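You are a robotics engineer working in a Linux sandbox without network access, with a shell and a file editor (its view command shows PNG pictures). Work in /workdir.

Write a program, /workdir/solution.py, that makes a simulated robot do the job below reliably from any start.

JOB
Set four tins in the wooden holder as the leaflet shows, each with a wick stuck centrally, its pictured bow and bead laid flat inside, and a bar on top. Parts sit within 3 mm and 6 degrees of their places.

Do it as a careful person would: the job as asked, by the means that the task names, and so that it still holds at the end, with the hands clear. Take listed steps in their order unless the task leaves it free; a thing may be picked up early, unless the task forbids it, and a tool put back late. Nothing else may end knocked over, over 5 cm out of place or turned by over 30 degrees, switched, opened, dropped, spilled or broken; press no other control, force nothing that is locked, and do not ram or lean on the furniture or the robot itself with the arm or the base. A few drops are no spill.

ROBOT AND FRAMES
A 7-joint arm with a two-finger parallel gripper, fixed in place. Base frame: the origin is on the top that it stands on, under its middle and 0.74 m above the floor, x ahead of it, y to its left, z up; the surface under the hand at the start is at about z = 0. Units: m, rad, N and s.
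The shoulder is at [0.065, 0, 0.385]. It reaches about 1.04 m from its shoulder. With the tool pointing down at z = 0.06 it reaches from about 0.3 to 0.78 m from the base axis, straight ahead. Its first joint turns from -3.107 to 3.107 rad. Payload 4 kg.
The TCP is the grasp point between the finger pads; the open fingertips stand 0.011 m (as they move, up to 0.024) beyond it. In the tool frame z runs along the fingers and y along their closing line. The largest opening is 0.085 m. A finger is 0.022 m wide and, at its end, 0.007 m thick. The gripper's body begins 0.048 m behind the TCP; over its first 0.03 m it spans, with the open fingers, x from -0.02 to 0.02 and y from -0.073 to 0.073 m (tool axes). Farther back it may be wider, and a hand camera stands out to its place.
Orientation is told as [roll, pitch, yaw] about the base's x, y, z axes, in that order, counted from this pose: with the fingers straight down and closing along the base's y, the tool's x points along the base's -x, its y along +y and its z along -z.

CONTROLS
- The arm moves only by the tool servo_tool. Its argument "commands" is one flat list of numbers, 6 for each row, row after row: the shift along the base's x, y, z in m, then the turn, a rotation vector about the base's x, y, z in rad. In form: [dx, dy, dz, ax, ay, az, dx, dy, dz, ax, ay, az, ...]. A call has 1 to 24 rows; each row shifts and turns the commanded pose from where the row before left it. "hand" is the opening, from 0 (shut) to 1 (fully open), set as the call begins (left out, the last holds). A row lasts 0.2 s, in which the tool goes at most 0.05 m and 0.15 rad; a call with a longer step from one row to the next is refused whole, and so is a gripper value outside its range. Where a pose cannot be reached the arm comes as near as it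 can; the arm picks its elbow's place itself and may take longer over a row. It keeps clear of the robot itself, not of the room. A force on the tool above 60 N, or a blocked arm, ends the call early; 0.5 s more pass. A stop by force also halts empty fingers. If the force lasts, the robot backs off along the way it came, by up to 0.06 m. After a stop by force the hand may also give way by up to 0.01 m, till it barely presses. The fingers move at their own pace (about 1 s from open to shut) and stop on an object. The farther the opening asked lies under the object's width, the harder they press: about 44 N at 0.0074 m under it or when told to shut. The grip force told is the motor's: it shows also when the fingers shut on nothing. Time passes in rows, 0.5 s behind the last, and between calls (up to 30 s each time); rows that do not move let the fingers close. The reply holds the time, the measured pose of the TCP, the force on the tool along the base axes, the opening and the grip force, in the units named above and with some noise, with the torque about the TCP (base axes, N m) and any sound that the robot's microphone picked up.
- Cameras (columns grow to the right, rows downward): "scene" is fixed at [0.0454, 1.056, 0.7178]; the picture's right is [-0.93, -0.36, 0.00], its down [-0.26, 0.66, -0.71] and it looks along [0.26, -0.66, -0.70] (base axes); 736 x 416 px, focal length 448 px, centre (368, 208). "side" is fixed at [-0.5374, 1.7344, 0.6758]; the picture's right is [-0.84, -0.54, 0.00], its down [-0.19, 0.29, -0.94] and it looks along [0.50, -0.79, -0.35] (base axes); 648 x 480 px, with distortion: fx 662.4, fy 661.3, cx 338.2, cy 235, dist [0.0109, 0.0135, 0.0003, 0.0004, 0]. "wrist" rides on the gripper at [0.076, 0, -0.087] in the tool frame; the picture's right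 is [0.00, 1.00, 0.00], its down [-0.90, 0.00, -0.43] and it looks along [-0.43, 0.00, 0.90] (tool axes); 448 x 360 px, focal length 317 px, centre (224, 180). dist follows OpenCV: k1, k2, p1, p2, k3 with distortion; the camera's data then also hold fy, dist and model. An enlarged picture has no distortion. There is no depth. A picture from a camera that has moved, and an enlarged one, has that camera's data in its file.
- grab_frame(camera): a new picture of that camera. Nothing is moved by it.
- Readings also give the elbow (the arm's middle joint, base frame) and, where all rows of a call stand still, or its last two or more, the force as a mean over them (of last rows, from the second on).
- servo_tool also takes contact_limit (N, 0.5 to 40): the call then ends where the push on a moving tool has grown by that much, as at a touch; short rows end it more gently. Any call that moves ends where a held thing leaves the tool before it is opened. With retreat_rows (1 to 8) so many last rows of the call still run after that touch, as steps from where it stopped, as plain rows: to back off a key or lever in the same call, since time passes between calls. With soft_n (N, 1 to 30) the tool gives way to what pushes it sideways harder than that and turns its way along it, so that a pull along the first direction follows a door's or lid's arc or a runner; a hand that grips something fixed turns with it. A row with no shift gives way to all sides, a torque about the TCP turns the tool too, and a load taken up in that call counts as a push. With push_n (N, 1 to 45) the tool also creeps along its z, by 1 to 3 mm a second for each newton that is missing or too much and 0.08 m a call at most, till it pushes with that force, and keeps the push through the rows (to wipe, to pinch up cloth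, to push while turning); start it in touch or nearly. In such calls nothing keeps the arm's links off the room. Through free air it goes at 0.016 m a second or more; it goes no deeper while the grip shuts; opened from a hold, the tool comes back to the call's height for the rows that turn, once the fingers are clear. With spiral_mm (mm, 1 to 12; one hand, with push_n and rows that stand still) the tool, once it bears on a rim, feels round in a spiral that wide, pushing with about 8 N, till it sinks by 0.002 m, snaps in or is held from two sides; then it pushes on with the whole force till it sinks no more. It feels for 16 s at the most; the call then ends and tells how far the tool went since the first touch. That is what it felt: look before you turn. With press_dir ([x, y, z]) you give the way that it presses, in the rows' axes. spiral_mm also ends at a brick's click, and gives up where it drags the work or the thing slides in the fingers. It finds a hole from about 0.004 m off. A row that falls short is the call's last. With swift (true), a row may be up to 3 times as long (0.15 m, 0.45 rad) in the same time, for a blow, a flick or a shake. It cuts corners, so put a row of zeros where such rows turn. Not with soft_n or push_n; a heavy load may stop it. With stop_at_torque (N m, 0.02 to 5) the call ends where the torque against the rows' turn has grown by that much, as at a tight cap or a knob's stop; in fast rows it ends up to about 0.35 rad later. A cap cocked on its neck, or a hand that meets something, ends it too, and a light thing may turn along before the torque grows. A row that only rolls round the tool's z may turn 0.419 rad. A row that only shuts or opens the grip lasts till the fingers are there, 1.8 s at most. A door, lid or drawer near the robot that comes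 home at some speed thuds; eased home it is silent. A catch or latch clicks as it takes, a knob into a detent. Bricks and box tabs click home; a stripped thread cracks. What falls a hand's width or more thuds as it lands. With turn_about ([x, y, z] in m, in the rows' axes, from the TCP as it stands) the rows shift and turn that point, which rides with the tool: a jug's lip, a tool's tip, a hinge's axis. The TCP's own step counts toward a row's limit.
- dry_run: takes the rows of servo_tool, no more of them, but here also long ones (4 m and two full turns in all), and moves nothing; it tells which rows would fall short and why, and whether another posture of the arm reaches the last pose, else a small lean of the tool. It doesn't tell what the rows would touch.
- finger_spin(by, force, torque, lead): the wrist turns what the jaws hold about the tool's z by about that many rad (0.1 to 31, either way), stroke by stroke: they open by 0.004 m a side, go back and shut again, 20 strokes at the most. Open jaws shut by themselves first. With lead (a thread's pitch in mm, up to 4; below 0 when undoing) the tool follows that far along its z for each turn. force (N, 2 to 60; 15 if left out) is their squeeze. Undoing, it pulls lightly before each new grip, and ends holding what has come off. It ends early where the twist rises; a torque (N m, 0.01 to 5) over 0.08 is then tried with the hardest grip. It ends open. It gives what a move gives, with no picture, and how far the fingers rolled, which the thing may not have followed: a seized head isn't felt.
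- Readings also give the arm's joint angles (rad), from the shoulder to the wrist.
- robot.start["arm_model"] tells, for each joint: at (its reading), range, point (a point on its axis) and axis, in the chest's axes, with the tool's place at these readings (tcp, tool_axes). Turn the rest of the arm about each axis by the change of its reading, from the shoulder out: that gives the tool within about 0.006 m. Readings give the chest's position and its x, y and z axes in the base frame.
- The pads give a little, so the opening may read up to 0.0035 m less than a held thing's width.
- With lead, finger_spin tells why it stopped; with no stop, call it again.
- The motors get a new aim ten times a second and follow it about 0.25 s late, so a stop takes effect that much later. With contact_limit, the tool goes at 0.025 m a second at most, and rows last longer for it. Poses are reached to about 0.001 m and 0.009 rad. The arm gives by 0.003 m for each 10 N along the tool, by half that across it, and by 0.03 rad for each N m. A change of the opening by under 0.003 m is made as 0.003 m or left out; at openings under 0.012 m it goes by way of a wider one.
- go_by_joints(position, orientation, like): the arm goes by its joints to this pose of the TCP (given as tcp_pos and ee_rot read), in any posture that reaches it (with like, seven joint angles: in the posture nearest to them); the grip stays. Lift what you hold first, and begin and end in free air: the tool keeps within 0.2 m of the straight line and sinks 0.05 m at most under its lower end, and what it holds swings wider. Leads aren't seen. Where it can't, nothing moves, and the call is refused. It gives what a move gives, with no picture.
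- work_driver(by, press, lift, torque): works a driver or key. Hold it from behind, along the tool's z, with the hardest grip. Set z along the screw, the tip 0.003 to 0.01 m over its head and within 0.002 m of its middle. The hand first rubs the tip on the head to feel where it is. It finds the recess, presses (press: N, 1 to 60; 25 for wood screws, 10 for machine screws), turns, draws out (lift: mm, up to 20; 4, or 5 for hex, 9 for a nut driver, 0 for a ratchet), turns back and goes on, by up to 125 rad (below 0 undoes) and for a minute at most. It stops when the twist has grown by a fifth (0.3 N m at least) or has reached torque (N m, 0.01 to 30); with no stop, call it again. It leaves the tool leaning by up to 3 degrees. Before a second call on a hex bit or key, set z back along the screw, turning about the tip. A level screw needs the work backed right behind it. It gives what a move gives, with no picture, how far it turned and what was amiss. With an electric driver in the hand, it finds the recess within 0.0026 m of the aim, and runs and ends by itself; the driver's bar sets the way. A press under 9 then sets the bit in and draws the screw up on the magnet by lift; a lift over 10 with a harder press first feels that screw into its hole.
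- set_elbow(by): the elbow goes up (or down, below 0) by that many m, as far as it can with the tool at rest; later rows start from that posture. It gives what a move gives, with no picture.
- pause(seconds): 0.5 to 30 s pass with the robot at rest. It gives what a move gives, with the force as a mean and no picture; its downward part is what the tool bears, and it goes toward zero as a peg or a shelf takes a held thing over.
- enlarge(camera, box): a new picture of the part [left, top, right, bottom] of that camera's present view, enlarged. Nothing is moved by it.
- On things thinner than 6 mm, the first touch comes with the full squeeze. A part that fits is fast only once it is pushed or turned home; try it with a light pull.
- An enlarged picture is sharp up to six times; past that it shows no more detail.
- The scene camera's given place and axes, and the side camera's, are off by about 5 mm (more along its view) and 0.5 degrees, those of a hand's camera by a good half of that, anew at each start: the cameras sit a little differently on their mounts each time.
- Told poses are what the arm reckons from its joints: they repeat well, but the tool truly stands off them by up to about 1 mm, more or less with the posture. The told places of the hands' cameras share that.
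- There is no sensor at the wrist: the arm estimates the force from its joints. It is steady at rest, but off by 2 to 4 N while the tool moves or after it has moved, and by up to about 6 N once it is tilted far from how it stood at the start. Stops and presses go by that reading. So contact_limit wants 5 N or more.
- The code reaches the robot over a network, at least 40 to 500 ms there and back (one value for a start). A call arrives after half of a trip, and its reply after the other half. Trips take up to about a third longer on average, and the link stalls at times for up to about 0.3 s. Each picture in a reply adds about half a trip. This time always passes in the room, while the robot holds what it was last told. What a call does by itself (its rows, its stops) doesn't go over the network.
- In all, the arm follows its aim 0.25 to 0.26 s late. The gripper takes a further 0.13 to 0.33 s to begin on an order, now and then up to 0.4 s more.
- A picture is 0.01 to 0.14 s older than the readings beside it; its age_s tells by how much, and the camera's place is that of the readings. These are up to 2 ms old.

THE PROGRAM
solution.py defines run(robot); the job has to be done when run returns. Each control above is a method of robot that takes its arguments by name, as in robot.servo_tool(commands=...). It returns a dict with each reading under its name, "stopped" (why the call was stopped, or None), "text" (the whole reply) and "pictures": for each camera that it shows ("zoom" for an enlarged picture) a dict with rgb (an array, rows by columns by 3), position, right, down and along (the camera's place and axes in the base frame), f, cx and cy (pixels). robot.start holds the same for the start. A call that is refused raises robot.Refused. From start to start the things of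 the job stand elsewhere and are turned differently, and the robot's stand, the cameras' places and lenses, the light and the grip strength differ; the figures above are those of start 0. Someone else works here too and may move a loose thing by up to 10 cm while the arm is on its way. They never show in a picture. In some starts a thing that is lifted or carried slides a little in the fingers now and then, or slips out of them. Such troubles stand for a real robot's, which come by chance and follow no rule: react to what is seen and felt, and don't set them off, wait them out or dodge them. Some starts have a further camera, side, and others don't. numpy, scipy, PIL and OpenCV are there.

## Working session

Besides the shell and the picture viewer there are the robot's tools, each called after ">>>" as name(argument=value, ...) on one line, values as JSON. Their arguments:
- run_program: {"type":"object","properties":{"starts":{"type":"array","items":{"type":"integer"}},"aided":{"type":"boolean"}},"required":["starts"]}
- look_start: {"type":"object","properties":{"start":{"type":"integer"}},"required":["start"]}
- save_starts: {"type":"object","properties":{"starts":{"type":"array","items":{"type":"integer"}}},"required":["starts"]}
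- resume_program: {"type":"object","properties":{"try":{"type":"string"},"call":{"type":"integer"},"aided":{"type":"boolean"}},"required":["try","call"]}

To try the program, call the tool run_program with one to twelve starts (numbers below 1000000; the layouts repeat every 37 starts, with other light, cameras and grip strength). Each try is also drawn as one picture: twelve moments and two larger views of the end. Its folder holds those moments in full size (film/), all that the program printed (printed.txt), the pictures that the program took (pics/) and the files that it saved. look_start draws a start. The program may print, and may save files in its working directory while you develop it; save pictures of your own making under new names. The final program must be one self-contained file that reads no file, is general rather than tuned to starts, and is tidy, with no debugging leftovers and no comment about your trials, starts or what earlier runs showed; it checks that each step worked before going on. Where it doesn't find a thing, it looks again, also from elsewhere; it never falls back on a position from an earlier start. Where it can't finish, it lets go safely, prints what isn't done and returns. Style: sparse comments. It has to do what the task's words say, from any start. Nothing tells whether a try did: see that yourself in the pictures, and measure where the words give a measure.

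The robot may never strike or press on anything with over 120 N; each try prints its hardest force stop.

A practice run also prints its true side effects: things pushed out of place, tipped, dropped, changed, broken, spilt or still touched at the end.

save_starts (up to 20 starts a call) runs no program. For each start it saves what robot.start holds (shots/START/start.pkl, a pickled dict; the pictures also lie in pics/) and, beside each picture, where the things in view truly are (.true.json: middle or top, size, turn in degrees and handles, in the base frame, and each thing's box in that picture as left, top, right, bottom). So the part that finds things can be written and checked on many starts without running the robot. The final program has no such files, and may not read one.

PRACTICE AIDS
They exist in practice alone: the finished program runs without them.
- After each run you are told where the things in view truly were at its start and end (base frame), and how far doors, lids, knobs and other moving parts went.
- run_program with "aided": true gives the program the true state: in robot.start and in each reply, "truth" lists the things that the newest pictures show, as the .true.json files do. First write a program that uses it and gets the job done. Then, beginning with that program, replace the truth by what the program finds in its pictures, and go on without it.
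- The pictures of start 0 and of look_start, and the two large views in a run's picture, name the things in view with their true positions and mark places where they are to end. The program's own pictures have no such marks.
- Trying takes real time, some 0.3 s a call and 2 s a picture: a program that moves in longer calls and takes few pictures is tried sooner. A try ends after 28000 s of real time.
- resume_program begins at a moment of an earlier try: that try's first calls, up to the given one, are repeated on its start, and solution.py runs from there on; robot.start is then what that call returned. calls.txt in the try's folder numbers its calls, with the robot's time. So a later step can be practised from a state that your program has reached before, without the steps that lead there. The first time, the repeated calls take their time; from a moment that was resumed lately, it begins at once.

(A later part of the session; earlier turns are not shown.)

>>> run_program(starts=[14,16,19,4,18,7], aided=true)

```text
start 14: the program ran to its end; ended at 3704 s after 3200 calls; force stops 0; side effects: none; picture: runs/094_start14/film.png
truly, at the start (base frame, m): unwicked tin middle [0.047, 0.62, 0.013], turned 115.0 degrees; tabbed wick middle [0.336, 0.468, 0.027], turned 153.0 degrees; puffy black bow middle [0.238, 0.354, 0.008], turned -76.0 degrees; large yellow bead middle [0.199, 0.304, 0.011], turned -86.0 degrees; wick bar middle [0.447, 0.789, 0.006], turned -23.0 degrees; unwicked tin middle [0.229, 0.656, 0.013], turned 42.0 degrees; tabbed wick middle [0.363, 0.386, 0.027], turned -54.0 degrees; puffy red bow middle [0.154, 0.347, 0.008], turned -101.0 degrees; large green bead middle [0.283, 0.311, 0.011], turned -86.0 degrees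; wick bar middle [0.342, 0.763, 0.006], turned 145.0 degrees; unwicked tin middle [0.23, 0.765, 0.013], turned 118.0 degrees; tabbed wick middle [0.347, 0.285, 0.027], turned 100.0 degrees; puffy blue bow middle [0.28, 0.357, 0.008], turned -86.0 degrees; large pink bead middle [0.157, 0.301, 0.011], turned -86.0 degrees; wick bar middle [0.366, 0.687, 0.006], turned 176.0 degrees; unwicked tin middle [0.064, 0.795, 0.013], turned -168.0 degrees
truly, at the end (base frame, m): unwicked tin middle [0.282, 0.542, 0.019], turned 92.0 degrees; tabbed wick middle [0.188, 0.457, 0.035], turned -117.0 degrees; large yellow bead middle [0.269, 0.543, 0.016], turned -144.0 degrees; wick bar middle [0.508, 0.799, 0.006], turned -23.0 degrees; unwicked tin middle [0.189, 0.543, 0.019], turned 47.0 degrees; tabbed wick middle [0.28, 0.543, 0.035], turned -19.0 degrees; puffy red bow middle [0.294, 0.457, 0.013], turned -90.0 degrees; wick bar middle [0.28, 0.456, 0.035], turned 91.0 degrees; unwicked tin middle [0.189, 0.457, 0.019], turned 122.0 degrees; tabbed wick middle [0.188, 0.542, 0.035], turned -168.0 degrees; large pink bead middle [0.176, 0.543, 0.016], turned -159.0 degrees; wick bar middle [0.28, 0.541, 0.035], turned 90.0 degrees; unwicked tin middle [0.282, 0.457, 0.019], turned 164.0 degrees; tabbed wick middle [0.28, 0.456, 0.035], turned -51.0 degrees; puffy purple bow middle [0.202, 0.456, 0.013], turned -91.0 degrees; wick bar middle [0.187, 0.543, 0.035], turned -91.0 degrees
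wick 4: the wick does not stick
bow 3: the bow has stayed in the fingers
wick 2: the bow is not in its place
bow 2: the arm was stopped: stopped in row 3: the held thing left the tool; the commanded pose is now the measured one
Stopping: dev time limit
Not done: bow 2, bar 4
real 1982

start 16: the program ran to its end; ended at 4053 s after 2444 calls; force stops 0; side effects: none; picture: runs/094_start16/film.png
truly, at the start (base frame, m): unwicked tin middle [0.267, 0.185, 0.013], turned -113.0 degrees; tabbed wick middle [0.489, -0.02, 0.027], turned 54.0 degrees; puffy black bow middle [0.317, -0.039, 0.008], turned -125.0 degrees; large yellow bead middle [0.255, -0.041, 0.011], turned -135.0 degrees; wick bar middle [0.711, 0.217, 0.006], turned -154.0 degrees; unwicked tin middle [0.538, 0.359, 0.013], turned 162.0 degrees; tabbed wick middle [0.397, -0.104, 0.027], turned 38.0 degrees; puffy red bow middle [0.258, 0.021, 0.008], turned -150.0 degrees; large green bead middle [0.314, -0.1, 0.011], turned -135.0 degrees; wick bar middle [0.406, 0.261, 0.006], turned -149.0 degrees; unwicked tin middle [0.628, 0.154, 0.013], turned -29.0 degrees; tabbed wick middle [0.259, -0.197, 0.027], turned -180.0 degrees; puffy blue bow middle [0.347, -0.068, 0.008], turned -135.0 degrees; large pink bead middle [0.225, -0.011, 0.011], turned -135.0 degrees; wick bar middle [0.62, 0.284, 0.006], turned -78.0 degrees; unwicked tin middle [0.516, 0.244, 0.013], turned -10.0 degrees
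truly, at the end (base frame, m): unwicked tin middle [0.352, 0.083, 0.019], turned -142.0 degrees; tabbed wick middle [0.41, 0.144, 0.035], turned 112.0 degrees; puffy black bow middle [0.486, 0.071, 0.013], turned -136.0 degrees; large yellow bead middle [0.468, 0.09, 0.016], turned 11.0 degrees; wick bar middle [0.711, 0.217, 0.006], turned -154.0 degrees; unwicked tin middle [0.417, 0.018, 0.019], turned 92.0 degrees; tabbed wick middle [0.477, 0.081, 0.035], turned 107.0 degrees; puffy red bow middle [0.425, 0.01, 0.013], turned -135.0 degrees; large green bead middle [0.407, 0.028, 0.016], turned 30.0 degrees; wick bar middle [0.455, 0.159, 0.018], turned -104.0 degrees; unwicked tin middle [0.412, 0.144, 0.019], turned -24.0 degrees; tabbed wick middle [0.417, 0.021, 0.035], turned -42.0 degrees; puffy blue bow middle [0.421, 0.135, 0.013], turned -135.0 degrees; large pink bead middle [0.406, 0.157, 0.016], turned 179.0 degrees; wick bar middle [0.62, 0.284, 0.006], turned -78.0 degrees; unwicked tin middle [0.478, 0.079, 0.019], turned -22.0 degrees
tin 3: a tin is not where it was
bow 2: something is in the way of a bead
bead 2: no bead was found
bow 3: the arm was stopped: stopped in row 3: the held thing left the tool; the commanded pose is now the measured one
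bar 1: INJECTED drop
Stopping: dev time limit
Not done: wick 3, bar 1, bar 2, bar 3, bar 4
real 1925

start 19: the program ran to its end; ended at 2566 s after 2127 calls; force stops 0; side effects: none; picture: runs/094_start19/film.png
truly, at the start (base frame, m): unwicked tin middle [0.289, 0.641, 0.013], turned -55.0 degrees; tabbed wick middle [0.166, 0.522, 0.027], turned 74.0 degrees; puffy black bow middle [0.327, 0.349, 0.008], turned -79.0 degrees; large yellow bead middle [0.286, 0.302, 0.011], turned -89.0 degrees; wick bar middle [0.187, 0.629, 0.006], turned 167.0 degrees; unwicked tin middle [0.176, 0.746, 0.013], turned -103.0 degrees; tabbed wick middle [0.15, 0.486, 0.027], turned 135.0 degrees; puffy red bow middle [0.243, 0.347, 0.008], turned -104.0 degrees; large green bead middle [0.37, 0.304, 0.011], turned -89.0 degrees; wick bar middle [0.396, 0.783, 0.006], turned 42.0 degrees; unwicked tin middle [0.429, 0.451, 0.013], turned -155.0 degrees; tabbed wick middle [0.458, 0.326, 0.027], turned -33.0 degrees; puffy blue bow middle [0.369, 0.35, 0.008], turned -89.0 degrees; large pink bead middle [0.244, 0.301, 0.011], turned -89.0 degrees; wick bar middle [0.37, 0.69, 0.006], turned 109.0 degrees; unwicked tin middle [0.274, 0.737, 0.013], turned 57.0 degrees
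truly, at the end (base frame, m): unwicked tin middle [0.24, 0.543, 0.019], turned -57.0 degrees; tabbed wick middle [0.237, 0.544, 0.035], turned 88.0 degrees; puffy black bow middle [0.327, 0.349, 0.008], turned -79.0 degrees; large yellow bead middle [0.286, 0.302, 0.011], turned -89.0 degrees; wick bar middle [0.187, 0.629, 0.006], turned 167.0 degrees; unwicked tin middle [0.24, 0.457, 0.019], turned -103.0 degrees; tabbed wick middle [0.34, 0.538, 0.016], turned -106.0 degrees; puffy red bow middle [0.243, 0.347, 0.008], turned -104.0 degrees; large green bead middle [0.37, 0.304, 0.011], turned -89.0 degrees; wick bar middle [0.396, 0.783, 0.006], turned 42.0 degrees; unwicked tin middle [0.331, 0.542, 0.022], turned -140.0 degrees; tabbed wick middle [0.09, 0.483, 0.004], turned -18.0 degrees; puffy blue bow middle [0.369, 0.35, 0.008], turned -89.0 degrees; large pink bead middle [0.244, 0.301, 0.011], turned -89.0 degrees; wick bar middle [0.37, 0.69, 0.006], turned 109.0 degrees; unwicked tin middle [0.332, 0.458, 0.019], turned 42.0 degrees
wick 2: INJECTED drop
wick 2: the wick is not in its place
wick 2: a wick does not hold still
wick 2: the wick does not stick
wick 2: the wick does not stick
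wick 2: a wick is not where it was
wick 2: the arm was stopped: stopped in row 3: the held thing left the tool; the commanded pose is now the measured one
wick 2: the wick does not stick
wick 2: a wick is not where it was
Stopping: wick 2 could not be put in
Not done: wick 2, wick 3, wick 4, bow 1, bow 2, bow 3, bow 4, bead 1, bead 2, bead 3, bead 4, bar 1, bar 2, bar 3, bar 4
real 1591

start 4: the program ran to its end; ended at 504 s after 399 calls; force stops 1, the hardest at 60 N; side effects: none; picture: runs/094_start4/film.png
truly, at the start (base frame, m): unwicked tin middle [0.274, 0.756, 0.013], turned 74.0 degrees; tabbed wick middle [0.417, 0.117, 0.027], turned 157.0 degrees; puffy black bow middle [0.251, 0.307, 0.008], turned -84.0 degrees; large yellow bead middle [0.205, 0.264, 0.011], turned -94.0 degrees; wick bar middle [0.523, 0.753, 0.006], turned -137.0 degrees; unwicked tin middle [0.1, 0.562, 0.013], turned 29.0 degrees; tabbed wick middle [0.408, 0.179, 0.004], turned -86.0 degrees; puffy red bow middle [0.167, 0.313, 0.008], turned -109.0 degrees; large green bead middle [0.289, 0.258, 0.011], turned -94.0 degrees; wick bar middle [0.338, 0.686, 0.006], turned -5.0 degrees; unwicked tin middle [0.199, 0.64, 0.013], turned -7.0 degrees; tabbed wick middle [0.405, 0.448, 0.027], turned -19.0 degrees; puffy blue bow middle [0.292, 0.304, 0.008], turned -94.0 degrees; large pink bead middle [0.163, 0.267, 0.011], turned -94.0 degrees; wick bar middle [0.419, 0.572, 0.006], turned 9.0 degrees; unwicked tin middle [0.423, 0.757, 0.013], turned -171.0 degrees
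truly, at the end (base frame, m): unwicked tin middle [0.332, 0.407, 0.019], turned 59.0 degrees; tabbed wick middle [0.33, 0.408, 0.035], turned -158.0 degrees; puffy black bow middle [0.251, 0.307, 0.008], turned -84.0 degrees; large yellow bead middle [0.205, 0.264, 0.011], turned -94.0 degrees; wick bar middle [0.523, 0.753, 0.006], turned -137.0 degrees; unwicked tin middle [0.332, 0.494, 0.019], turned 0.0 degrees; tabbed wick middle [0.408, 0.179, 0.004], turned -86.0 degrees; puffy red bow middle [0.167, 0.313, 0.008], turned -109.0 degrees; large green bead middle [0.289, 0.258, 0.011], turned -94.0 degrees; wick bar middle [0.338, 0.686, 0.006], turned -5.0 degrees; unwicked tin middle [0.24, 0.493, 0.019], turned -8.0 degrees; tabbed wick middle [0.237, 0.493, 0.035], turned 25.0 degrees; puffy blue bow middle [0.292, 0.304, 0.008], turned -94.0 degrees; large pink bead middle [0.163, 0.267, 0.011], turned -94.0 degrees; wick bar middle [0.419, 0.572, 0.006], turned 9.0 degrees; unwicked tin middle [0.239, 0.407, 0.019], turned -170.0 degrees
wick 4: the arm was stopped: stopped in row 2: the arm was blocked (forearm on something outside); the commanded pose is now the measured one
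Stopping: the arm was stopped: stopped in row 3: the force on the tool passed its limit at 60 N (the readings are from after the stop); the commanded pose is now the measured one
Not done: wick 4, bow 1, bow 2, bow 3, bow 4, bead 1, bead 2, bead 3, bead 4, bar 1, bar 2, bar 3, bar 4
real 306

start 18: the program ran to its end; ended at 3787 s after 2946 calls; force stops 0; side effects: none; picture: runs/094_start18/film.png
truly, at the start (base frame, m): unwicked tin middle [0.275, 0.641, 0.013], turned -128.0 degrees; tabbed wick middle [0.224, 0.185, 0.007], turned -180.0 degrees; puffy black bow middle [0.301, 0.297, 0.008], turned -80.0 degrees; large yellow bead middle [0.259, 0.251, 0.011], turned -90.0 degrees; wick bar middle [0.483, 0.8, 0.006], turned 164.0 degrees; unwicked tin middle [0.138, 0.767, 0.013], turned -87.0 degrees; tabbed wick middle [0.183, 0.239, 0.035], turned 54.0 degrees; puffy red bow middle [0.217, 0.297, 0.008], turned -105.0 degrees; large green bead middle [0.343, 0.251, 0.011], turned -90.0 degrees; wick bar middle [0.409, 0.701, 0.006], turned 129.0 degrees; unwicked tin middle [0.069, 0.47, 0.013], turned -53.0 degrees; tabbed wick middle [0.413, 0.248, 0.004], turned -84.0 degrees; puffy blue bow middle [0.343, 0.297, 0.008], turned -90.0 degrees; large pink bead middle [0.217, 0.251, 0.011], turned -90.0 degrees; wick bar middle [0.359, 0.79, 0.006], turned -70.0 degrees; unwicked tin middle [0.163, 0.635, 0.013], turned 75.0 degrees
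truly, at the end (base frame, m): unwicked tin middle [0.332, 0.493, 0.019], turned -145.0 degrees; tabbed wick middle [0.238, 0.407, 0.035], turned -134.0 degrees; puffy black bow middle [0.344, 0.493, 0.013], turned -92.0 degrees; large yellow bead middle [0.318, 0.493, 0.016], turned -65.0 degrees; wick bar middle [0.483, 0.8, 0.006], turned 164.0 degrees; unwicked tin middle [0.24, 0.407, 0.019], turned -87.0 degrees; tabbed wick middle [0.329, 0.494, 0.035], turned 68.0 degrees; puffy red bow middle [0.344, 0.407, 0.013], turned -88.0 degrees; large green bead middle [0.318, 0.407, 0.016], turned -105.0 degrees; wick bar middle [0.409, 0.701, 0.006], turned 129.0 degrees; unwicked tin middle [0.239, 0.493, 0.019], turned -68.0 degrees; tabbed wick middle [0.33, 0.407, 0.035], turned 112.0 degrees; puffy blue bow middle [0.252, 0.492, 0.013], turned -90.0 degrees; large pink bead middle [0.226, 0.492, 0.016], turned 124.0 degrees; wick bar middle [0.359, 0.79, 0.006], turned -70.0 degrees; unwicked tin middle [0.332, 0.407, 0.019], turned 54.0 degrees
bead 2: INJECTED drop
bead 2: no bead was found
bow 1: the bow has stayed in the fingers
bow 1: the grip on a bow failed
Stopping: dev time limit
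Not done: bar 1, bar 2, bar 3, bar 4
real 1950

start 7: the program ran to its end; ended at 1582 s after 1367 calls; force stops 0; side effects: none; picture: runs/094_start7/film.png
truly, at the start (base frame, m): unwicked tin middle [0.147, 0.636, 0.013], turned 106.0 degrees; tabbed wick middle [0.111, 0.25, 0.027], turned 172.0 degrees; puffy black bow middle [0.251, 0.247, 0.008], turned -80.0 degrees; large yellow bead middle [0.209, 0.201, 0.011], turned -90.0 degrees; wick bar middle [0.351, 0.48, 0.006], turned 100.0 degrees; unwicked tin middle [0.489, 0.673, 0.013], turned 3.0 degrees; tabbed wick middle [0.366, 0.173, 0.027], turned 12.0 degrees; puffy red bow middle [0.167, 0.247, 0.008], turned -105.0 degrees; large green bead middle [0.293, 0.201, 0.011], turned -90.0 degrees; wick bar middle [0.253, 0.562, 0.006], turned 114.0 degrees; unwicked tin middle [0.093, 0.33, 0.013], turned -83.0 degrees; tabbed wick middle [0.179, 0.135, 0.007], turned 0.0 degrees; puffy blue bow middle [0.293, 0.247, 0.008], turned -90.0 degrees; large pink bead middle [0.167, 0.201, 0.011], turned -90.0 degrees; wick bar middle [0.069, 0.717, 0.006], turned 166.0 degrees; unwicked tin middle [0.06, 0.42, 0.013], turned 48.0 degrees
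truly, at the end (base frame, m): unwicked tin middle [0.281, 0.443, 0.019], turned 88.0 degrees; tabbed wick middle [0.28, 0.359, 0.035], turned 161.0 degrees; puffy black bow middle [0.251, 0.247, 0.008], turned -80.0 degrees; large yellow bead middle [0.209, 0.201, 0.011], turned -90.0 degrees; wick bar middle [0.351, 0.48, 0.006], turned 100.0 degrees; unwicked tin middle [0.189, 0.357, 0.019], turned 75.0 degrees; tabbed wick middle [0.188, 0.443, 0.035], turned 71.0 degrees; puffy red bow middle [0.167, 0.247, 0.008], turned -105.0 degrees; large green bead middle [0.293, 0.201, 0.011], turned -90.0 degrees; wick bar middle [0.253, 0.562, 0.006], turned 114.0 degrees; unwicked tin middle [0.282, 0.358, 0.019], turned -74.0 degrees; tabbed wick middle [0.179, 0.135, 0.007], turned 0.0 degrees; puffy blue bow middle [0.293, 0.247, 0.008], turned -90.0 degrees; large pink bead middle [0.167, 0.201, 0.011], turned -90.0 degrees; wick bar middle [0.069, 0.717, 0.006], turned 166.0 degrees; unwicked tin middle [0.19, 0.443, 0.019], turned 33.0 degrees
wick 4: a wick is out of reach
wick 4: a wick is out of reach
wick 4: a wick is out of reach
wick 4: a wick is out of reach
wick 4: a wick is out of reach
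wick 4: a wick is out of reach
wick 4: a wick is out of reach
wick 4: a wick is out of reach
wick 4: a wick is out of reach
Stopping: wick 4 could not be put in
Not done: wick 4, bow 1, bow 2, bow 3, bow 4, bead 1, bead 2, bead 3, bead 4, bar 1, bar 2, bar 3, bar 4
real 1088
```

```bash
cd /workdir && ls runs | tail -20 && wc -l src/*.py && cat cl && cat tr
```

```text
085_start19
086_start18
087_start18
088_start1
088_start14
088_start16
088_start19
088_start2
088_start4
089_start1
090_start1
091_start2
092_start2
093_start2
094_start14
094_start16
094_start18
094_start19
094_start4
094_start7
   113 src/a_head.py
   233 src/b_hand.py
   181 src/c_view.py
   655 src/d_find.py
   212 src/e_world.py
   171 src/f_grips.py
  1176 src/g_job.py
     9 src/z_run.py
  2750 total
#!/bin/bash
# cl RUN START FROM TO [width]
F='s/ 0.0 m/ m/g; s/ s[01]\.[0-9]*//g; s/INSPECT/I/; s/: the arm was stopped: stopped//; s/; the commanded.*//; s/ direct True rights False//; s/ rights False//; s/ q \[.*//; s/ lean \[ *-*0\. *-*0\. *-*0\.\]//'
awk -v a=$3 -v b=$4 '/^[0-9]+s/{t=$1+0} t>=a && t<=b' runs/$1_start$2/log.txt | grep -vE "^[0-9]+s +(${SKIP:-glide|feel|look #|STOP|took})" | tr -s ' ' | sed "$F" | cut -c1-${5:-200}
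#!/bin/bash
cat runs/$1_start$2/trace.txt | tr -s ' ' | sed 's/servo //; s/\[ /[/g; s/\. / /g; s/\.\]/]/g; s/ \]/]/g' | awk -v m=${5:-0} "\$1>=$3 && \$1<=$4 && (\$3>=m || \$3!~/^[0-9]/)" | cut -c1-190
```

```bash
cd /workdir && cat src/g_job.py
```

```text
# ---------------------------------------------------------------- the job

# The places along the holder's x, from the middle of a pocket. A bow lies flat only when it is clear of the
# wick's tab, so the wick and the bow each give way by a part of what is allowed.
PLACE = {"tin": 0.0, "wick": 0.0, "bow": 0.00935, "bead": -0.0126, "bar": 0.0}
WICK_OUT, BOW_DROP, BOW_OUTMOST, BOW_CLEAR, BEAD_CLEAR = -0.002, 0.0104, 0.0117, 0.0132, 0.0117
BAR_SEAT = TIN_H - 0.002
GOOD_FIT = {"tin": 0.55, "wick": 0.45, "bow": 0.55, "bead": 0.55, "bar": 0.4}
SURE_FIT = 0.8


class Slid(Trouble):
    """The part is still held, but no longer as it was taken."""


class NoGrip(Trouble):
    """The hand cannot get at a part where it lies."""


class Gone(Trouble):
    """A part that was put in its place is not to be seen there."""

    def __init__(self, part):
        super().__init__(f"the {part.kind} is not in its place")
        self.part = part


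class Job:
    def __init__(self, robot):
        self.robot, self.arm = robot, Arm(robot)
        self.mount = np.zeros(7)
        self.holder = self.world = None
        self.done = {kind: [None] * 4 for kind in ("tin", "wick", "bow", "bead", "bar")}
        self.play = np.zeros((4, 3))  # how far each tin stands off the middle of its pocket
        self.label_errors = np.zeros((4, 3))  # how far off its place the camera shows each label
        self.bow_back = 0.0073  # how far behind a bow's middle the fingers meet it
        self.held = self.grip = None
        self.ghosts, self.failed_grips, self.surveys = [], [], 0
        self.fetched, self.setbacks, self.redone = {}, Counter(), Counter()
        self.unchecked, self.jolted = set(), set()  # pockets to look into; pockets whose wick may have come loose

    # ---- looking

    def picture(self):
        return View(self.robot.grab_frame(camera="wrist")["pictures"]["wrist"], self.arm.gap).mounted(self.mount)

    def enlarged(self, box):
        return self.robot.enlarge(camera="wrist", box=[int(round(x)) for x in box])["pictures"]["zoom"]

    def sharp_picture(self):
        h, w = self.robot.start["pictures"]["wrist"]["rgb"].shape[:2]
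        tiles = [[self.enlarged([x, y, x + w / 2, y + h / 2]) for x in (0, w / 2)] for y in (0, h / 2)]
        return View(stitch(tiles), self.arm.gap).mounted(self.mount)

    def close_up(self, point, half):
        lens = self.robot.start["pictures"]["wrist"]
        size = np.array(lens["rgb"].shape[1::-1], float)
        d = CAMERA_AXES @ (self.arm.pose.into(point) - CAMERA_AT) - self.mount[:3]
        reach = size / 2 * np.clip(2 * lens["f"] * half / d[2] / size[1], 1 / 6, 1)
        middle = np.clip([lens["cx"], lens["cy"]] + lens["f"] * d[:2] / d[2], reach, size - reach)
        return View(self.enlarged([*(middle - reach), *(middle + reach)]), self.arm.gap).mounted(self.mount)

    def refit(self, part, views, **options):
        if part.kind == "wick":
            return fit_wick(views, part, **options)
        if part.kind in ("bow", "bead"):
            return fit_trinket(views, part, self.world.palette, self.world.of("wick"))
        if part.kind == "bar":
            return fit_bar(views, part) if part.flat else self.world.grounded(fit_loose_bar(views, part))
        return fit_tin(views, part)

    def look_at(self, part, **options):
        """The part as the hand's camera shows it from where the hand is."""
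        view = self.close_up(part.middle, {"tin": 0.038, "wick": 0.034, "bar": 0.046}.get(part.kind, 0.02))
        if self.held and self.held.kind != part.kind:
            view.hide(hull_points(self.in_hand()))
        if part.kind == "wick":
            options = {"lift": 0.0003, "held": self.held is not None, **options}
        return self.refit(part, [view], **options)

    def go_look(self, point, slants, unlike=(), distance=0.205):
        """Takes the camera to the handiest place over a point; gives the level part of its line of sight."""
        clearance, options = self.world.obstacles(), []
        for (rank, slant), side in itertools.product(enumerate(np.radians(slants)), all_round()):
            pose, way = camera_pose(point, distance, side, slant), np.sin(slant) * unit(side)
            if within_reach(pose):
                likeness = sum(3 * ramp(np.linalg.norm(way - other), 0.55, 0.1) for other in unlike)
                options.append((strain(pose) + 0.15 * abs(pose.twist - self.arm.twist) + 0.2 * rank + likeness, pose, way))
        for _, pose, way in sorted(options, key=lambda option: option[0]):
            if clearance(pose, self.arm.gap) > 0.012:
                self.travel(pose)
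                return way
        raise Trouble("there is no place to look from")

    def look_round(self, point, half, count=2):
        """Close-ups of a place from several sides."""
        views, ways = [], []
        for _ in range(count):
            ways.append(self.go_look(point, (-25, 25, -15, 15, 0), ways))
            views.append(self.close_up(point, half))
        return views

    def inspect(self, k):
        """Looks straight down at pocket k and measures what is in it against its label; tells whether the tin holds litter."""
        world, tin, label = self.world, self.done["tin"][k], self.holder.out(LABELS[k], HOLDER_TOP)
        self.arm.open_to(FULL_GAP)
        self.go_look(world.pocket(k) - 0.003 * unit(self.holder.yaw) * bool(self.done["bow"][k]), (0,))
        view = self.close_up(label, 0.036)
        pixel = find_label(view, self.holder, k)
        if pixel is not None:
            self.label_errors[k] = view.ray_to(pixel, HOLDER_TOP) - label
        off, view = self.label_errors[k], self.close_up(tin.middle, 0.034)
        for kind in ("bar", "tin", "wick", "bow", "bead"):
            part, covered = self.done[kind][k] or self.stray(kind, k), self.done["bar"][k] is not None
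            if not part or (covered and kind == "wick"):
                continue
            seen = self.measure(replace(part, foot=part.foot + off), self.close_up(part.middle, 0.05) if kind == "bar" else view, tin)
            shift = at_height(seen.foot - off - part.foot, 0.0)
            if not part.placed:
                if seen.score < SURE_FIT or np.linalg.norm(shift) > 0.005 or abs(self.twist_off(seen)) > 0.4:
                    continue
                world.parts = [p for p in world.parts if p.kind != kind or apart(p.foot, seen.foot) > 0.012] + [part]
                part.placed, self.done[kind][k] = True, part
            if seen.score < (SURE_FIT - 0.1 if kind == "bar" else GOOD_FIT[kind]):
                if not (covered and kind in ("bow", "bead")):
                    raise Gone(part)
                part.flat = False
                continue
            if kind == "wick" and self.done["bow"][k] and np.linalg.norm(shift) > 0.0009:
                self.jolted.add(k)
            for rider in [p for p in self.contents(k) if p.kind != "bar"] if part is tin else [part]:
                rider.foot = rider.foot + shift
            part.yaw, part.score, part.flat = seen.yaw, seen.score, seen.flat
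            if kind == "bar":
                view.hide(hull_points(seen))
        self.play[k] = tin.foot - world.pocket(k)
        for part in self.contents(k)[1:] + [bead for bead in world.of("bead", placed=False) if world.tin_at(bead.foot)]:
            view.hide(hull_points(part) + off)
        return gaudy_area(view, tin.foot + off, world.palette) > 50e-6

    def stray(self, kind, k):
        """A part that was lost sight of on its way to or from pocket k, as it would lie there."""
        part = self.fetched.get((kind, k))
        if not part or part in self.world.parts or kind == "wick" or not self.done["wick"][k]:
            return None
        return replace(part, foot=self.aim(kind, k), yaw=self.world.holder.yaw + np.pi / 2 * (kind == "bar"), placed=False)

    def measure(self, part, view, tin):
        """A part of a pocket, from above; a bow or a bead is searched for all over the tin."""
        if part.kind == "wick":
            return fit_tip(view, part)
        seen = self.refit(part, [view])
        if seen.score < 0.75 and part.kind in ("bow", "bead"):
            seen = max(seen, self.refit(spot_near(view, tin.foot, FLOOR_R, part, self.world.palette), [view]), key=lambda fit: fit.score)
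        return replace(seen, flat=part.kind != "bead" or sees_through(view, seen))

    def overview(self, holder):
        """Pictures of the bench round the holder from well above everything; each call takes others."""
        arm, views = self.arm, []
        arm.open_to(FULL_GAP)
        self.check(arm.shift(max(0.0, 0.31 - arm.pose.p[2]) * UP, 0.04))
        stand = np.vstack([shell(*STAND, 0.02), shell(*POLE, 0.02)])
        frame = Frame(holder.origin, holder.yaw + 0.3 * np.sin(2.0 * self.surveys))
        for row, y in enumerate((-0.32, -0.16, 0.0, 0.16, 0.31)):
            for x in (0.19, 0.0, -0.19)[::1 - 2 * (row % 2)]:
                options = []
                for side, slant in itertools.product(all_round(), np.radians([0, 10, -10, 20, -20, 30, -30])):
                    pose = camera_pose(frame.out([x, y]), 0.41 / np.cos(slant), side, slant)
                    pose = pose.moved(max(0.0, 0.285 - lowest(pose, body_boxes(arm.gap) + finger_boxes(arm.gap))) * UP)
                    over_bench = min(apart(pose.wrist + SHOULDER, p) for p in np.linspace(SHOULDER, holder.origin, 5)) < 0.3
                    if within_reach(pose) and over_bench and apart(pose.p, holder.origin) < 0.42:
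                        habit = 0.15 * abs(pose.twist - 0.8 * np.sin(2.5 * self.surveys)) + 0.1 * abs(pose.twist - arm.twist)
                        options.append((4 * abs(slant) + habit + ramp(arm_slopes(pose)[0], 0.22, 0.08), pose))
                for _, pose in sorted(options, key=lambda option: option[0]):
                    path = sweep(arm.pose, arm.twist, pose)
                    if all(box_gap(p.into(stand), body_boxes(arm.gap)) > 0.03 for p in path[len(path) // 3:]):
                        arm.follow(path)
                        arm.raise_elbow()
                        if arm.wound(0.9):
                            arm.unwind()
                        arm.rest(1)
                        views.append(self.sharp_picture())
                        break
        self.surveys += 1
        return views

    def find_the_holder(self):
        arm, picture = self.arm, self.robot.start["pictures"]["scene"]
        for swing in (0.4, -0.8, 0.0):
            holder, score = find_holder(View(picture), SHOULDER, 0.8, 0.004, np.radians(np.arange(0, 360, 4)))
            if score > 0.72:
                return holder
            self.check(arm.shift(max(0.0, 0.33 - arm.pose.p[2]) * UP, 0.04))
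            aside = carried(arm.pose, Part("", SHOULDER), SHOULDER, swing)
            self.check(arm.follow(line(arm.pose, aside)))
            picture = self.robot.grab_frame(camera="scene")["pictures"]["scene"]
        raise Trouble("the holder was not found")

    def first_look(self):
        """Finds the holder and calibrates the hand's camera on its labels; gives the pictures of the bench."""
        holder = self.find_the_holder()
        for retries in (2, 1, 0):
            views = self.overview(holder)
            matches = [find_holder(view, holder.origin, 0.04, 0.0015, holder.yaw + np.radians(quarter + np.arange(-6, 6.1, 1.5)))
                       for view in showing(views, holder.origin)[:3] for quarter in (0, 90, 180, 270)]
            holder = max([(holder, 0.0)] + matches, key=lambda match: match[1])[0]
            try:
                self.apply(*calibrate(views, holder), views)
                return views
            except Trouble:
                if not retries:
                    raise

    def get_bearings(self):
        """Maps the bench, with the calibration refined from near the holder."""
        views = self.first_look()
        self.world = World(views, self.holder)
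        near, clearance = [], self.world.obstacles()
        for twist, slant, distance, aside in ((0, 0, 0.27, 0), (1.3, -0.35, 0.3, 0.03), (2.4, -0.05, 0.25, 0),
                                              (1.2, 0.1, 0.36, -0.09), (0, -0.45, 0.3, 0), (-1.2, 0.1, 0.33, 0.09),
                                              (-2.4, -0.27, 0.28, 0), (-1.4, 0, 0.24, 0)):
            side = heading(self.holder.origin - SHOULDER) + twist
            pose = camera_pose(Frame(self.holder.origin, side).out([-0.02, aside], HOLDER_TOP), distance, side, slant)
            if within_reach(pose) and clearance(pose, FULL_GAP) > 0.02:
                self.travel(pose)
                near.append(self.picture())
        self.apply(*calibrate(views + near, self.holder), views)
        self.world.map(views)
        self.take_stock(views)
        self.apply(*calibrate(views + near, self.holder, self.feel_level()), views)

    def feel_level(self):
        """The bench's height as the shut fingers feel it on the floors of the empty pockets, or None."""
        arm, rises = self.arm, []
        arm.open_to(0.0)
        for k in range(4):
            pose = self.handiest([pad_on(self.world.pocket(k), tool_axes(side), 0.0) for side in self.holder.yaw + all_round(4)])
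            if self.world.obstacles()(pose.moved(0.012 * UP), 0.0) > 0.002:
                self.travel(pose.moved(0.03 * UP))
                self.approach(pose, -UP, 0.006)
                if self.feel(-0.011 * UP) and abs(arm.pose.p[2] - pose.p[2]) < 0.003:
                    rises.append(arm.pose.p[2] - pose.p[2])
                self.check(arm.shift(0.03 * UP))
        return arm.level + np.median(rises) if rises else None

    def apply(self, mount, holder, views):
        self.mount, self.holder, self.arm.level = mount, holder, mount[6]
        if self.world:
            self.world.holder = holder
        self.arm.note(self.arm.reply)
        for view in views:
            view.mounted(mount)

    def look_again(self):
        """Maps the bench anew. What is not where it was may have fallen there, any side up."""
        world, views = self.world, self.overview(self.holder)
        upright = [part for part in world.parts if part.flat]
        world.map(views)
        self.take_stock(views)
        for part in world.parts:
            if part.kind in ("bow", "bead", "bar") and not part.placed:
                part.flat = part.flat and any(other.kind == part.kind and apart(other.foot, part.foot) < 0.002 for other in upright)

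    def take_stock(self, views):
        """Lists anew all the parts that are not in their places."""
        world = self.world
        world.parts = [part for part in world.parts if part.placed]
        area, palette = world.area, world.palette

        def fitted(spots):
            spots = [replace(p, foot=at_height(p.foot, world.floor(p.foot))) for p in spots if not world.cluttered(p.foot)]
            return [self.refit(p, showing(views, p.foot + 0.01 * UP)[:4]) for p in spots[:150]]

        def keep(found, most=4):
            for part in sorted(found, key=lambda part: -part.score):
< truncated lines 276-869 >
...way)
        self.check(arm.shift(0.05 * UP, 0.016))
        self.inspect(k)

    def roll(self, bead, by):
        """Rolls a bead along under the shut fingertips; tells whether there was room for that."""
        arm, top, clearance = self.arm, bead.foot + BEAD_H * UP, self.world.obstacles([bead])
        starts = [pad_on(top - by / 2, tool_axes(heading(by) + flip), 0.0) for flip in (0, np.pi)]
        starts = [pose for pose in starts if all(within_reach(p) and clearance(p, 0.0) > 0.003 for p in (pose, pose.moved(2 * by)))]
        if not starts or self.world.floor(bead.foot + by + 0.008 * normal(by)) != bead.foot[2]:
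            return False
        start = self.handiest(starts)
        arm.open_to(0.0)
        self.travel(start.moved(0.02 * UP))
        self.approach(start, -UP, 0.004)
        self.feel(-0.008 * UP)
        self.check(arm.shift(-0.0006 * UP))
        self.check(arm.shift(2 * by, 0.002))
        self.check(arm.shift(0.003 * UP, 0.001))
        self.check(arm.shift(0.03 * UP))
        bead.foot = bead.foot + by
        return True

    def rake(self, part):
        """Draws a part that the hand cannot grip toward the robot, under the shut fingertips."""
        arm, world, options = self.arm, self.world, []
        clearance, points = world.obstacles([part]), body_points(part)
        for side, lean, swing in itertools.product(all_round(), (0, 20, 30, 38, 45), (0, 0.5, -0.5, 1, -1)):
            by = 0.06 * unit(heading(SHOULDER - part.foot) + swing)
            start = tips_at(pad_on(part.middle, pitched(side, lean), 0.0, low_corner(lean)), [0.0], points[:, 2].max())
            if within_reach(start) and within_reach(start.moved(0.03 * UP)) and part.kind != "wick":
                options.append((strain(start) + lean / 60 + abs(swing), start, by))
        for _, start, by in sorted(options, key=lambda option: option[0]):
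            if (all(world.floor(p) <= part.foot[2] + 0.002 and not world.cluttered(p) for s in (0.5, 1) for p in points[::4] + s * by)
                    and all(clearance(start.moved(shift), 0.0) > 0.005 for shift in (0.03 * UP, 0 * by, by / 2, by))):
                break
        else:
            raise Trouble(f"a {part.kind} is out of reach")
        arm.open_to(0.0)
        self.travel(start.moved(0.03 * UP))
        self.approach(start, -UP, 0.005)
        self.feel(-0.01 * UP)
        self.check(arm.shift(-0.001 * UP))
        self.check(arm.shift(by, 0.005))
        self.check(arm.shift(0.04 * UP))
        self.look_again()

    def pouring_poses(self):
        """Poses over a bare place that take the held tin well past lying on its side."""
        clearance, options = self.world.obstacles([self.held]), []
        for (rank, spot), side, (lean, z) in itertools.product(enumerate(self.free_spots(self.held)[:90:6]), all_round(),
                                                               ((88, 0.068), (88, 0.1), (78, 0.06))):
            poses = [Pose(spot + z * UP, pitched(side, a)) for a in np.linspace(0, lean, 5)]
            if all(within_reach(pose) for pose in poses):
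                options.append((max(strain(pose) for pose in poses) + 0.03 * rank - lean / 15 + 20 * z, poses))
        for _, poses in sorted(options, key=lambda option: option[0]):
            if (all(clearance(pose, self.arm.gap) > 0.004 and pose.wrist[2] + SHOULDER[2] > WRIST_R + 0.01 for pose in poses[::-1])
                    and self.arm.can_follow(sweep(self.arm.pose, self.arm.twist, poses[0])[::3] + poses)):
                return poses
        raise Trouble("there is no room to tip a tin out")

    def tip_out(self, k):
        """Empties a tin over the bench and puts it back as it stood; its wick is stuck and stays."""
        arm, world, tin, wick = self.arm, self.world, self.done["tin"][k], self.done["wick"][k]
        tin.flat = False
        try:
            self.take([tin], None)
        finally:
            tin.flat = True
        self.withdraw(k, *self.done)
        world.parts = [part for part in world.parts if part is tin or apart(part.middle, tin.foot) > TIN_R]
        poses = self.pouring_poses()
        self.travel(poses[0])
        self.check(arm.follow(poses[1:]))
        self.check(arm.send([[0, 0, z, 0, 0, 0] for z in (0.015, -0.015) * 5]))
        self.check(arm.follow(poses[-2::-1]))
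        self.travel(self.grip.pose.moved(0.03 * UP))
        self.seat(self.grip.pose)
        for part in filter(None, (tin, wick)):
            part.placed, self.done[part.kind][k] = True, part
        if wick:
            world.parts.append(wick)
            self.jolted.add(k)
        self.look_again()

    def examine(self, part):
        """Measures a fallen bow, bead or bar from three sides, and sees which way up it lies; gives the pictures."""
        world = self.world
        self.arm.open_to(FULL_GAP)
        for _ in range(2):
            expected = part.foot
            views = self.look_round(part.middle, {"bow": 0.03, "bead": 0.02, "bar": 0.05}[part.kind], 3)
            seen = self.refit(part, views)
            if seen.score < 0.75 and part.kind != "bar":
                seen = max(seen, self.refit(spot_near(views[0], expected, 0.035, part, world.palette), views), key=lambda fit: fit.score)
            self.update(part, seen)
            if apart(part.foot, expected) < (0.012 if part.kind == "bow" else 0.007):
                break
        if part.kind == "bow":
            part.flat = lies_face_up(views, part, world.palette, world.of("wick"))
        return views

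    def stand_up(self, bead):
        """Rolls a bead until its hole is upright, as far as there is room for that."""
        top, was, heads, radius = UP, bead.foot, 0, BEAD_R - 0.0002
        for _ in range(12):
            views = self.examine(bead)
            bore = fit_bore([(view, self.refit(bead, [view]).middle) for view in views])
            heads += bore[2] < 0
            bead.flat = bore[2] > 0.98 or heads > 2  # its two mouths may look alike
            if bead.flat:
                return
            top = turn(np.cross(UP, bead.foot - was) / radius) @ top
            top, was = -bore if bore[2] >= 0 and bore @ top < 0 else bore, bead.foot
            ways = all_round(8) if top[2] < -0.98 else [heading(top) + np.pi]
            if not any(self.roll(bead, 0.9 * radius * min(np.arccos(top[2]), 2.4) * unit(way)) for way in ways):
                return
        raise Trouble("a bead does not come upright")

    def withdraw(self, k, *kinds):
        """Counts these parts of pocket k as loose again."""
        for kind in kinds:
            if self.done[kind][k]:
                self.done[kind][k].placed, self.done[kind][k] = False, None

    def remedy(self, k, attempt):
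        """The correction that an open tin and its bow need next, or None."""
        bow, frame = self.done["bow"][k], Frame(np.zeros(3), self.holder.yaw)
        if not inside(frame.into(self.off_centre(k)), np.array([0.0006, 0.0008]) + 0.00005 * attempt):
            return self.centre
        if not bow:
            return None
        (x, y), twist = frame.into(bow.foot - self.aim("bow", k)), np.degrees(abs(self.twist_off(bow)))
        on_tab = x < -0.00025
        if x > -0.003 and abs(y) < 0.0018 and twist < 15 and (on_tab or (x < 0.0002 and twist > 3.5)):
            return self.push
        return self.drag if on_tab or twist > 4.8 or self.misfit(bow, k) > 0.95 else None

    def confirm(self, k):
        """Measures what is in pocket k. A tin or a bow is moved into its place; what else is amiss is done anew."""
        littered = self.inspect(k)
        wick, bow, bead, bar = (self.done[kind][k] for kind in ("wick", "bow", "bead", "bar"))
        limits = ((wick, 1.0), (bow, 1.0), (bead, 0.97), (bar, 0.95))
        if littered and not bar:
            self.tip_out(k)
        elif not (bead or bar):
            self.adjust(k)
        elif littered or any(part and self.misfit(part, k) > most + 0.03 * self.redone[k] for part, most in limits):
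            self.redone[k] += 1
            self.withdraw(k, "bar" if bar else "bead")
        elif k in self.jolted and not bar:
            self.press_again(k)
        else:
            self.unchecked.discard(k)

    def adjust(self, k):
        """Corrects a tin with no bead in it yet."""
        tin, wick, bow = (self.done[kind][k] for kind in ("tin", "wick", "bow"))
        for attempt in range(12):
            if not self.done["wick"][k]:
                break
            x, y = Frame(tin.foot, self.holder.yaw).into(wick.foot)
            if (x > -0.0013 or np.hypot(x, y) > 0.0028) and self.redone[k] < 3:
                self.redone[k] += 1
                self.withdraw(k, "wick")
                break
            remedy = (attempt < 10 and self.remedy(k, attempt)) or (k in self.jolted and self.press_again)
            if not remedy:
                break
            remedy(k)
        if bow and self.done["wick"][k] and self.misfit(bow, k) > 1.05:
            self.withdraw(k, "bow")
            self.fetched.pop(("bow", k), None)
        else:
            self.unchecked.discard(k)

    # ---- the steps

    def loose(self, kind, k):
        parts = self.world.of(kind, placed=False)
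        if kind in ("bow", "bead"):
            inks = self.world.palette.inks[kind]

            def unlike(part, ink):
                return np.linalg.norm((part.tone - ink)[1:])

            parts = [part for part in parts if unlike(part, inks[k]) < min(0.45, 0.1 + min(unlike(part, ink) for ink in inks))]
        return parts

    def pockets_under(self, part, margin):
        distances = np.linalg.norm((body_points(part)[:, None] - self.holder.out(POCKETS))[..., :2], axis=-1)
        return set(np.flatnonzero(distances.min(0) < TIN_R + margin).tolist())

    def in_the_way(self, k):
        """The uppermost loose part in pocket k, or in or on its tin."""
        parts = [part for part in self.world.parts if not part.placed and part.kind != "tin"
                 and k in self.pockets_under(part, -0.004 if self.done["tin"][k] else 0.005)]
        return sorted(parts, key=lambda part: -part.foot[2])[:1]

    def doubt(self, pockets):
        self.unchecked |= {k for k in pockets if self.done["tin"][k]}

    def dislodge(self, part):
        """Gets a part that the hand cannot grip to where it can."""
        k = next((k for k, tin in enumerate(self.done["tin"]) if tin and tin is self.world.tin_at(part.foot)), None)
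        if k is None:
            self.rake(part)
            return
        self.doubt([k])
        if self.done["bar"][k]:
            self.withdraw(k, "bar")
        elif part.kind == "bow":
            self.world.parts.remove(part)  # the next look into the tin tells whether it may stay there
            self.ghosts.append(part)
        else:
            self.tip_out(k)

    def unload(self):
        """Puts down what is still held and gets the hand clear; tells whether a part was set down in good order."""
        arm = self.arm
        if self.held and self.holding():
            try:
                part = self.held
                self.check(arm.shift(0.02 * UP))
                self.park()
                part.flat = part.kind in ("tin", "wick")
                return True
            except Trouble:
                arm.shift(-max(0.0, lowest(arm.pose, finger_boxes(arm.gap) + self.load())) * UP, 0.004, contact_limit=5)
                arm.open_to(arm.gap + 0.004)
        if self.held:
            self.held.flat, self.held = False, None
        arm.shift(0.04 * UP)
        return False

    def put(self, kind, k):
        """Fetches a part for pocket k; tells whether it went there, or only to where it is handier."""
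        blocking = self.in_the_way(k)
        parts = blocking or self.loose(kind, k)
        if not parts:
            self.doubt(range(4))
            raise Trouble(f"no {kind} was found")
        parts = [part for part in parts if part.flat] or parts[:1]
        first, in_tin = parts[0], self.world.tin_at(parts[0].foot) in filter(None, self.done["tin"])
        try:
            if in_tin and (first.kind == "bow" or sum(apart(pose.p, first.middle) < 0.03 for pose in self.failed_grips) > 2):
                raise NoGrip()
            if not first.flat and first.kind != "bead":
                self.examine(first)
            elif not first.flat and not blocking and not in_tin:
                self.stand_up(first)
            ready = first.flat and (not blocking or first.kind == kind == "wick")
            self.take([first] if kind == "bead" else parts, k if ready else None)
        except NoGrip:
            self.dislodge(first)
            return False
        part = self.held
        self.doubt(self.pockets_under(part, 0.003))
        if part.kind == kind:
            self.fetched[kind, k] = part
        if not ready or not self.grip.direct:
            self.park()
            return False
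        part.foot, part.yaw = getattr(self, "put_" + kind)(k)
        part.axis, part.placed, self.done[kind][k] = UP.copy(), True, part
        return True

    def step(self, kind, k):
        """Puts a part in its place, unless it is there, and checks its pocket."""
        try:
            if (self.done[kind][k] and not self.in_the_way(k)) or self.put(kind, k):
                self.doubt([k])
                self.confirm(k)
        except Trouble as trouble:
            print(f"{kind} {k + 1}: {trouble}")
            self.setbacks[kind, k] += 1
            if self.setbacks[kind, k] >= 9:
                raise Trouble(f"{kind} {k + 1} could not be put in") from trouble
            if isinstance(trouble, Gone):
                self.withdraw(k, *list(self.done)[list(self.done).index(trouble.part.kind):])
            self.doubt([k])
            if not self.unload():
                self.look_again()

    def work(self):
        """Goes by the leaflet's order, and looks into each tin once more at the end."""
        tries, reviewed = Counter(), False
        while True:
            tasks = [(kind, k) for k in sorted(self.unchecked) for kind in list(self.done)[::-1] if self.done[kind][k]]
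            tasks += [(kind, k) for kind, k in itertools.product(self.done, range(4)) if not self.done[kind][k]]
            if not tasks and reviewed:
                return
            if not tasks:
                self.unchecked, reviewed = set(range(4)), True
                continue
            tries[tasks[0]] += 1
            if tries[tasks[0]] > 30:
                raise Trouble(f"{tasks[0][0]} {tasks[0][1] + 1} does not come right")
            self.step(*tasks[0])

    def finish(self):
        self.unload()
        self.arm.shift(max(0.0, 0.2 - self.arm.pose.p[2]) * UP, 0.03)
        undone = [f"{kind} {k + 1}" for kind, parts in self.done.items() for k, part in enumerate(parts)
                  if not part or self.misfit(part, k) > 1]
        print("Not done: " + ", ".join(undone) if undone else "All four tins are ready.")
```

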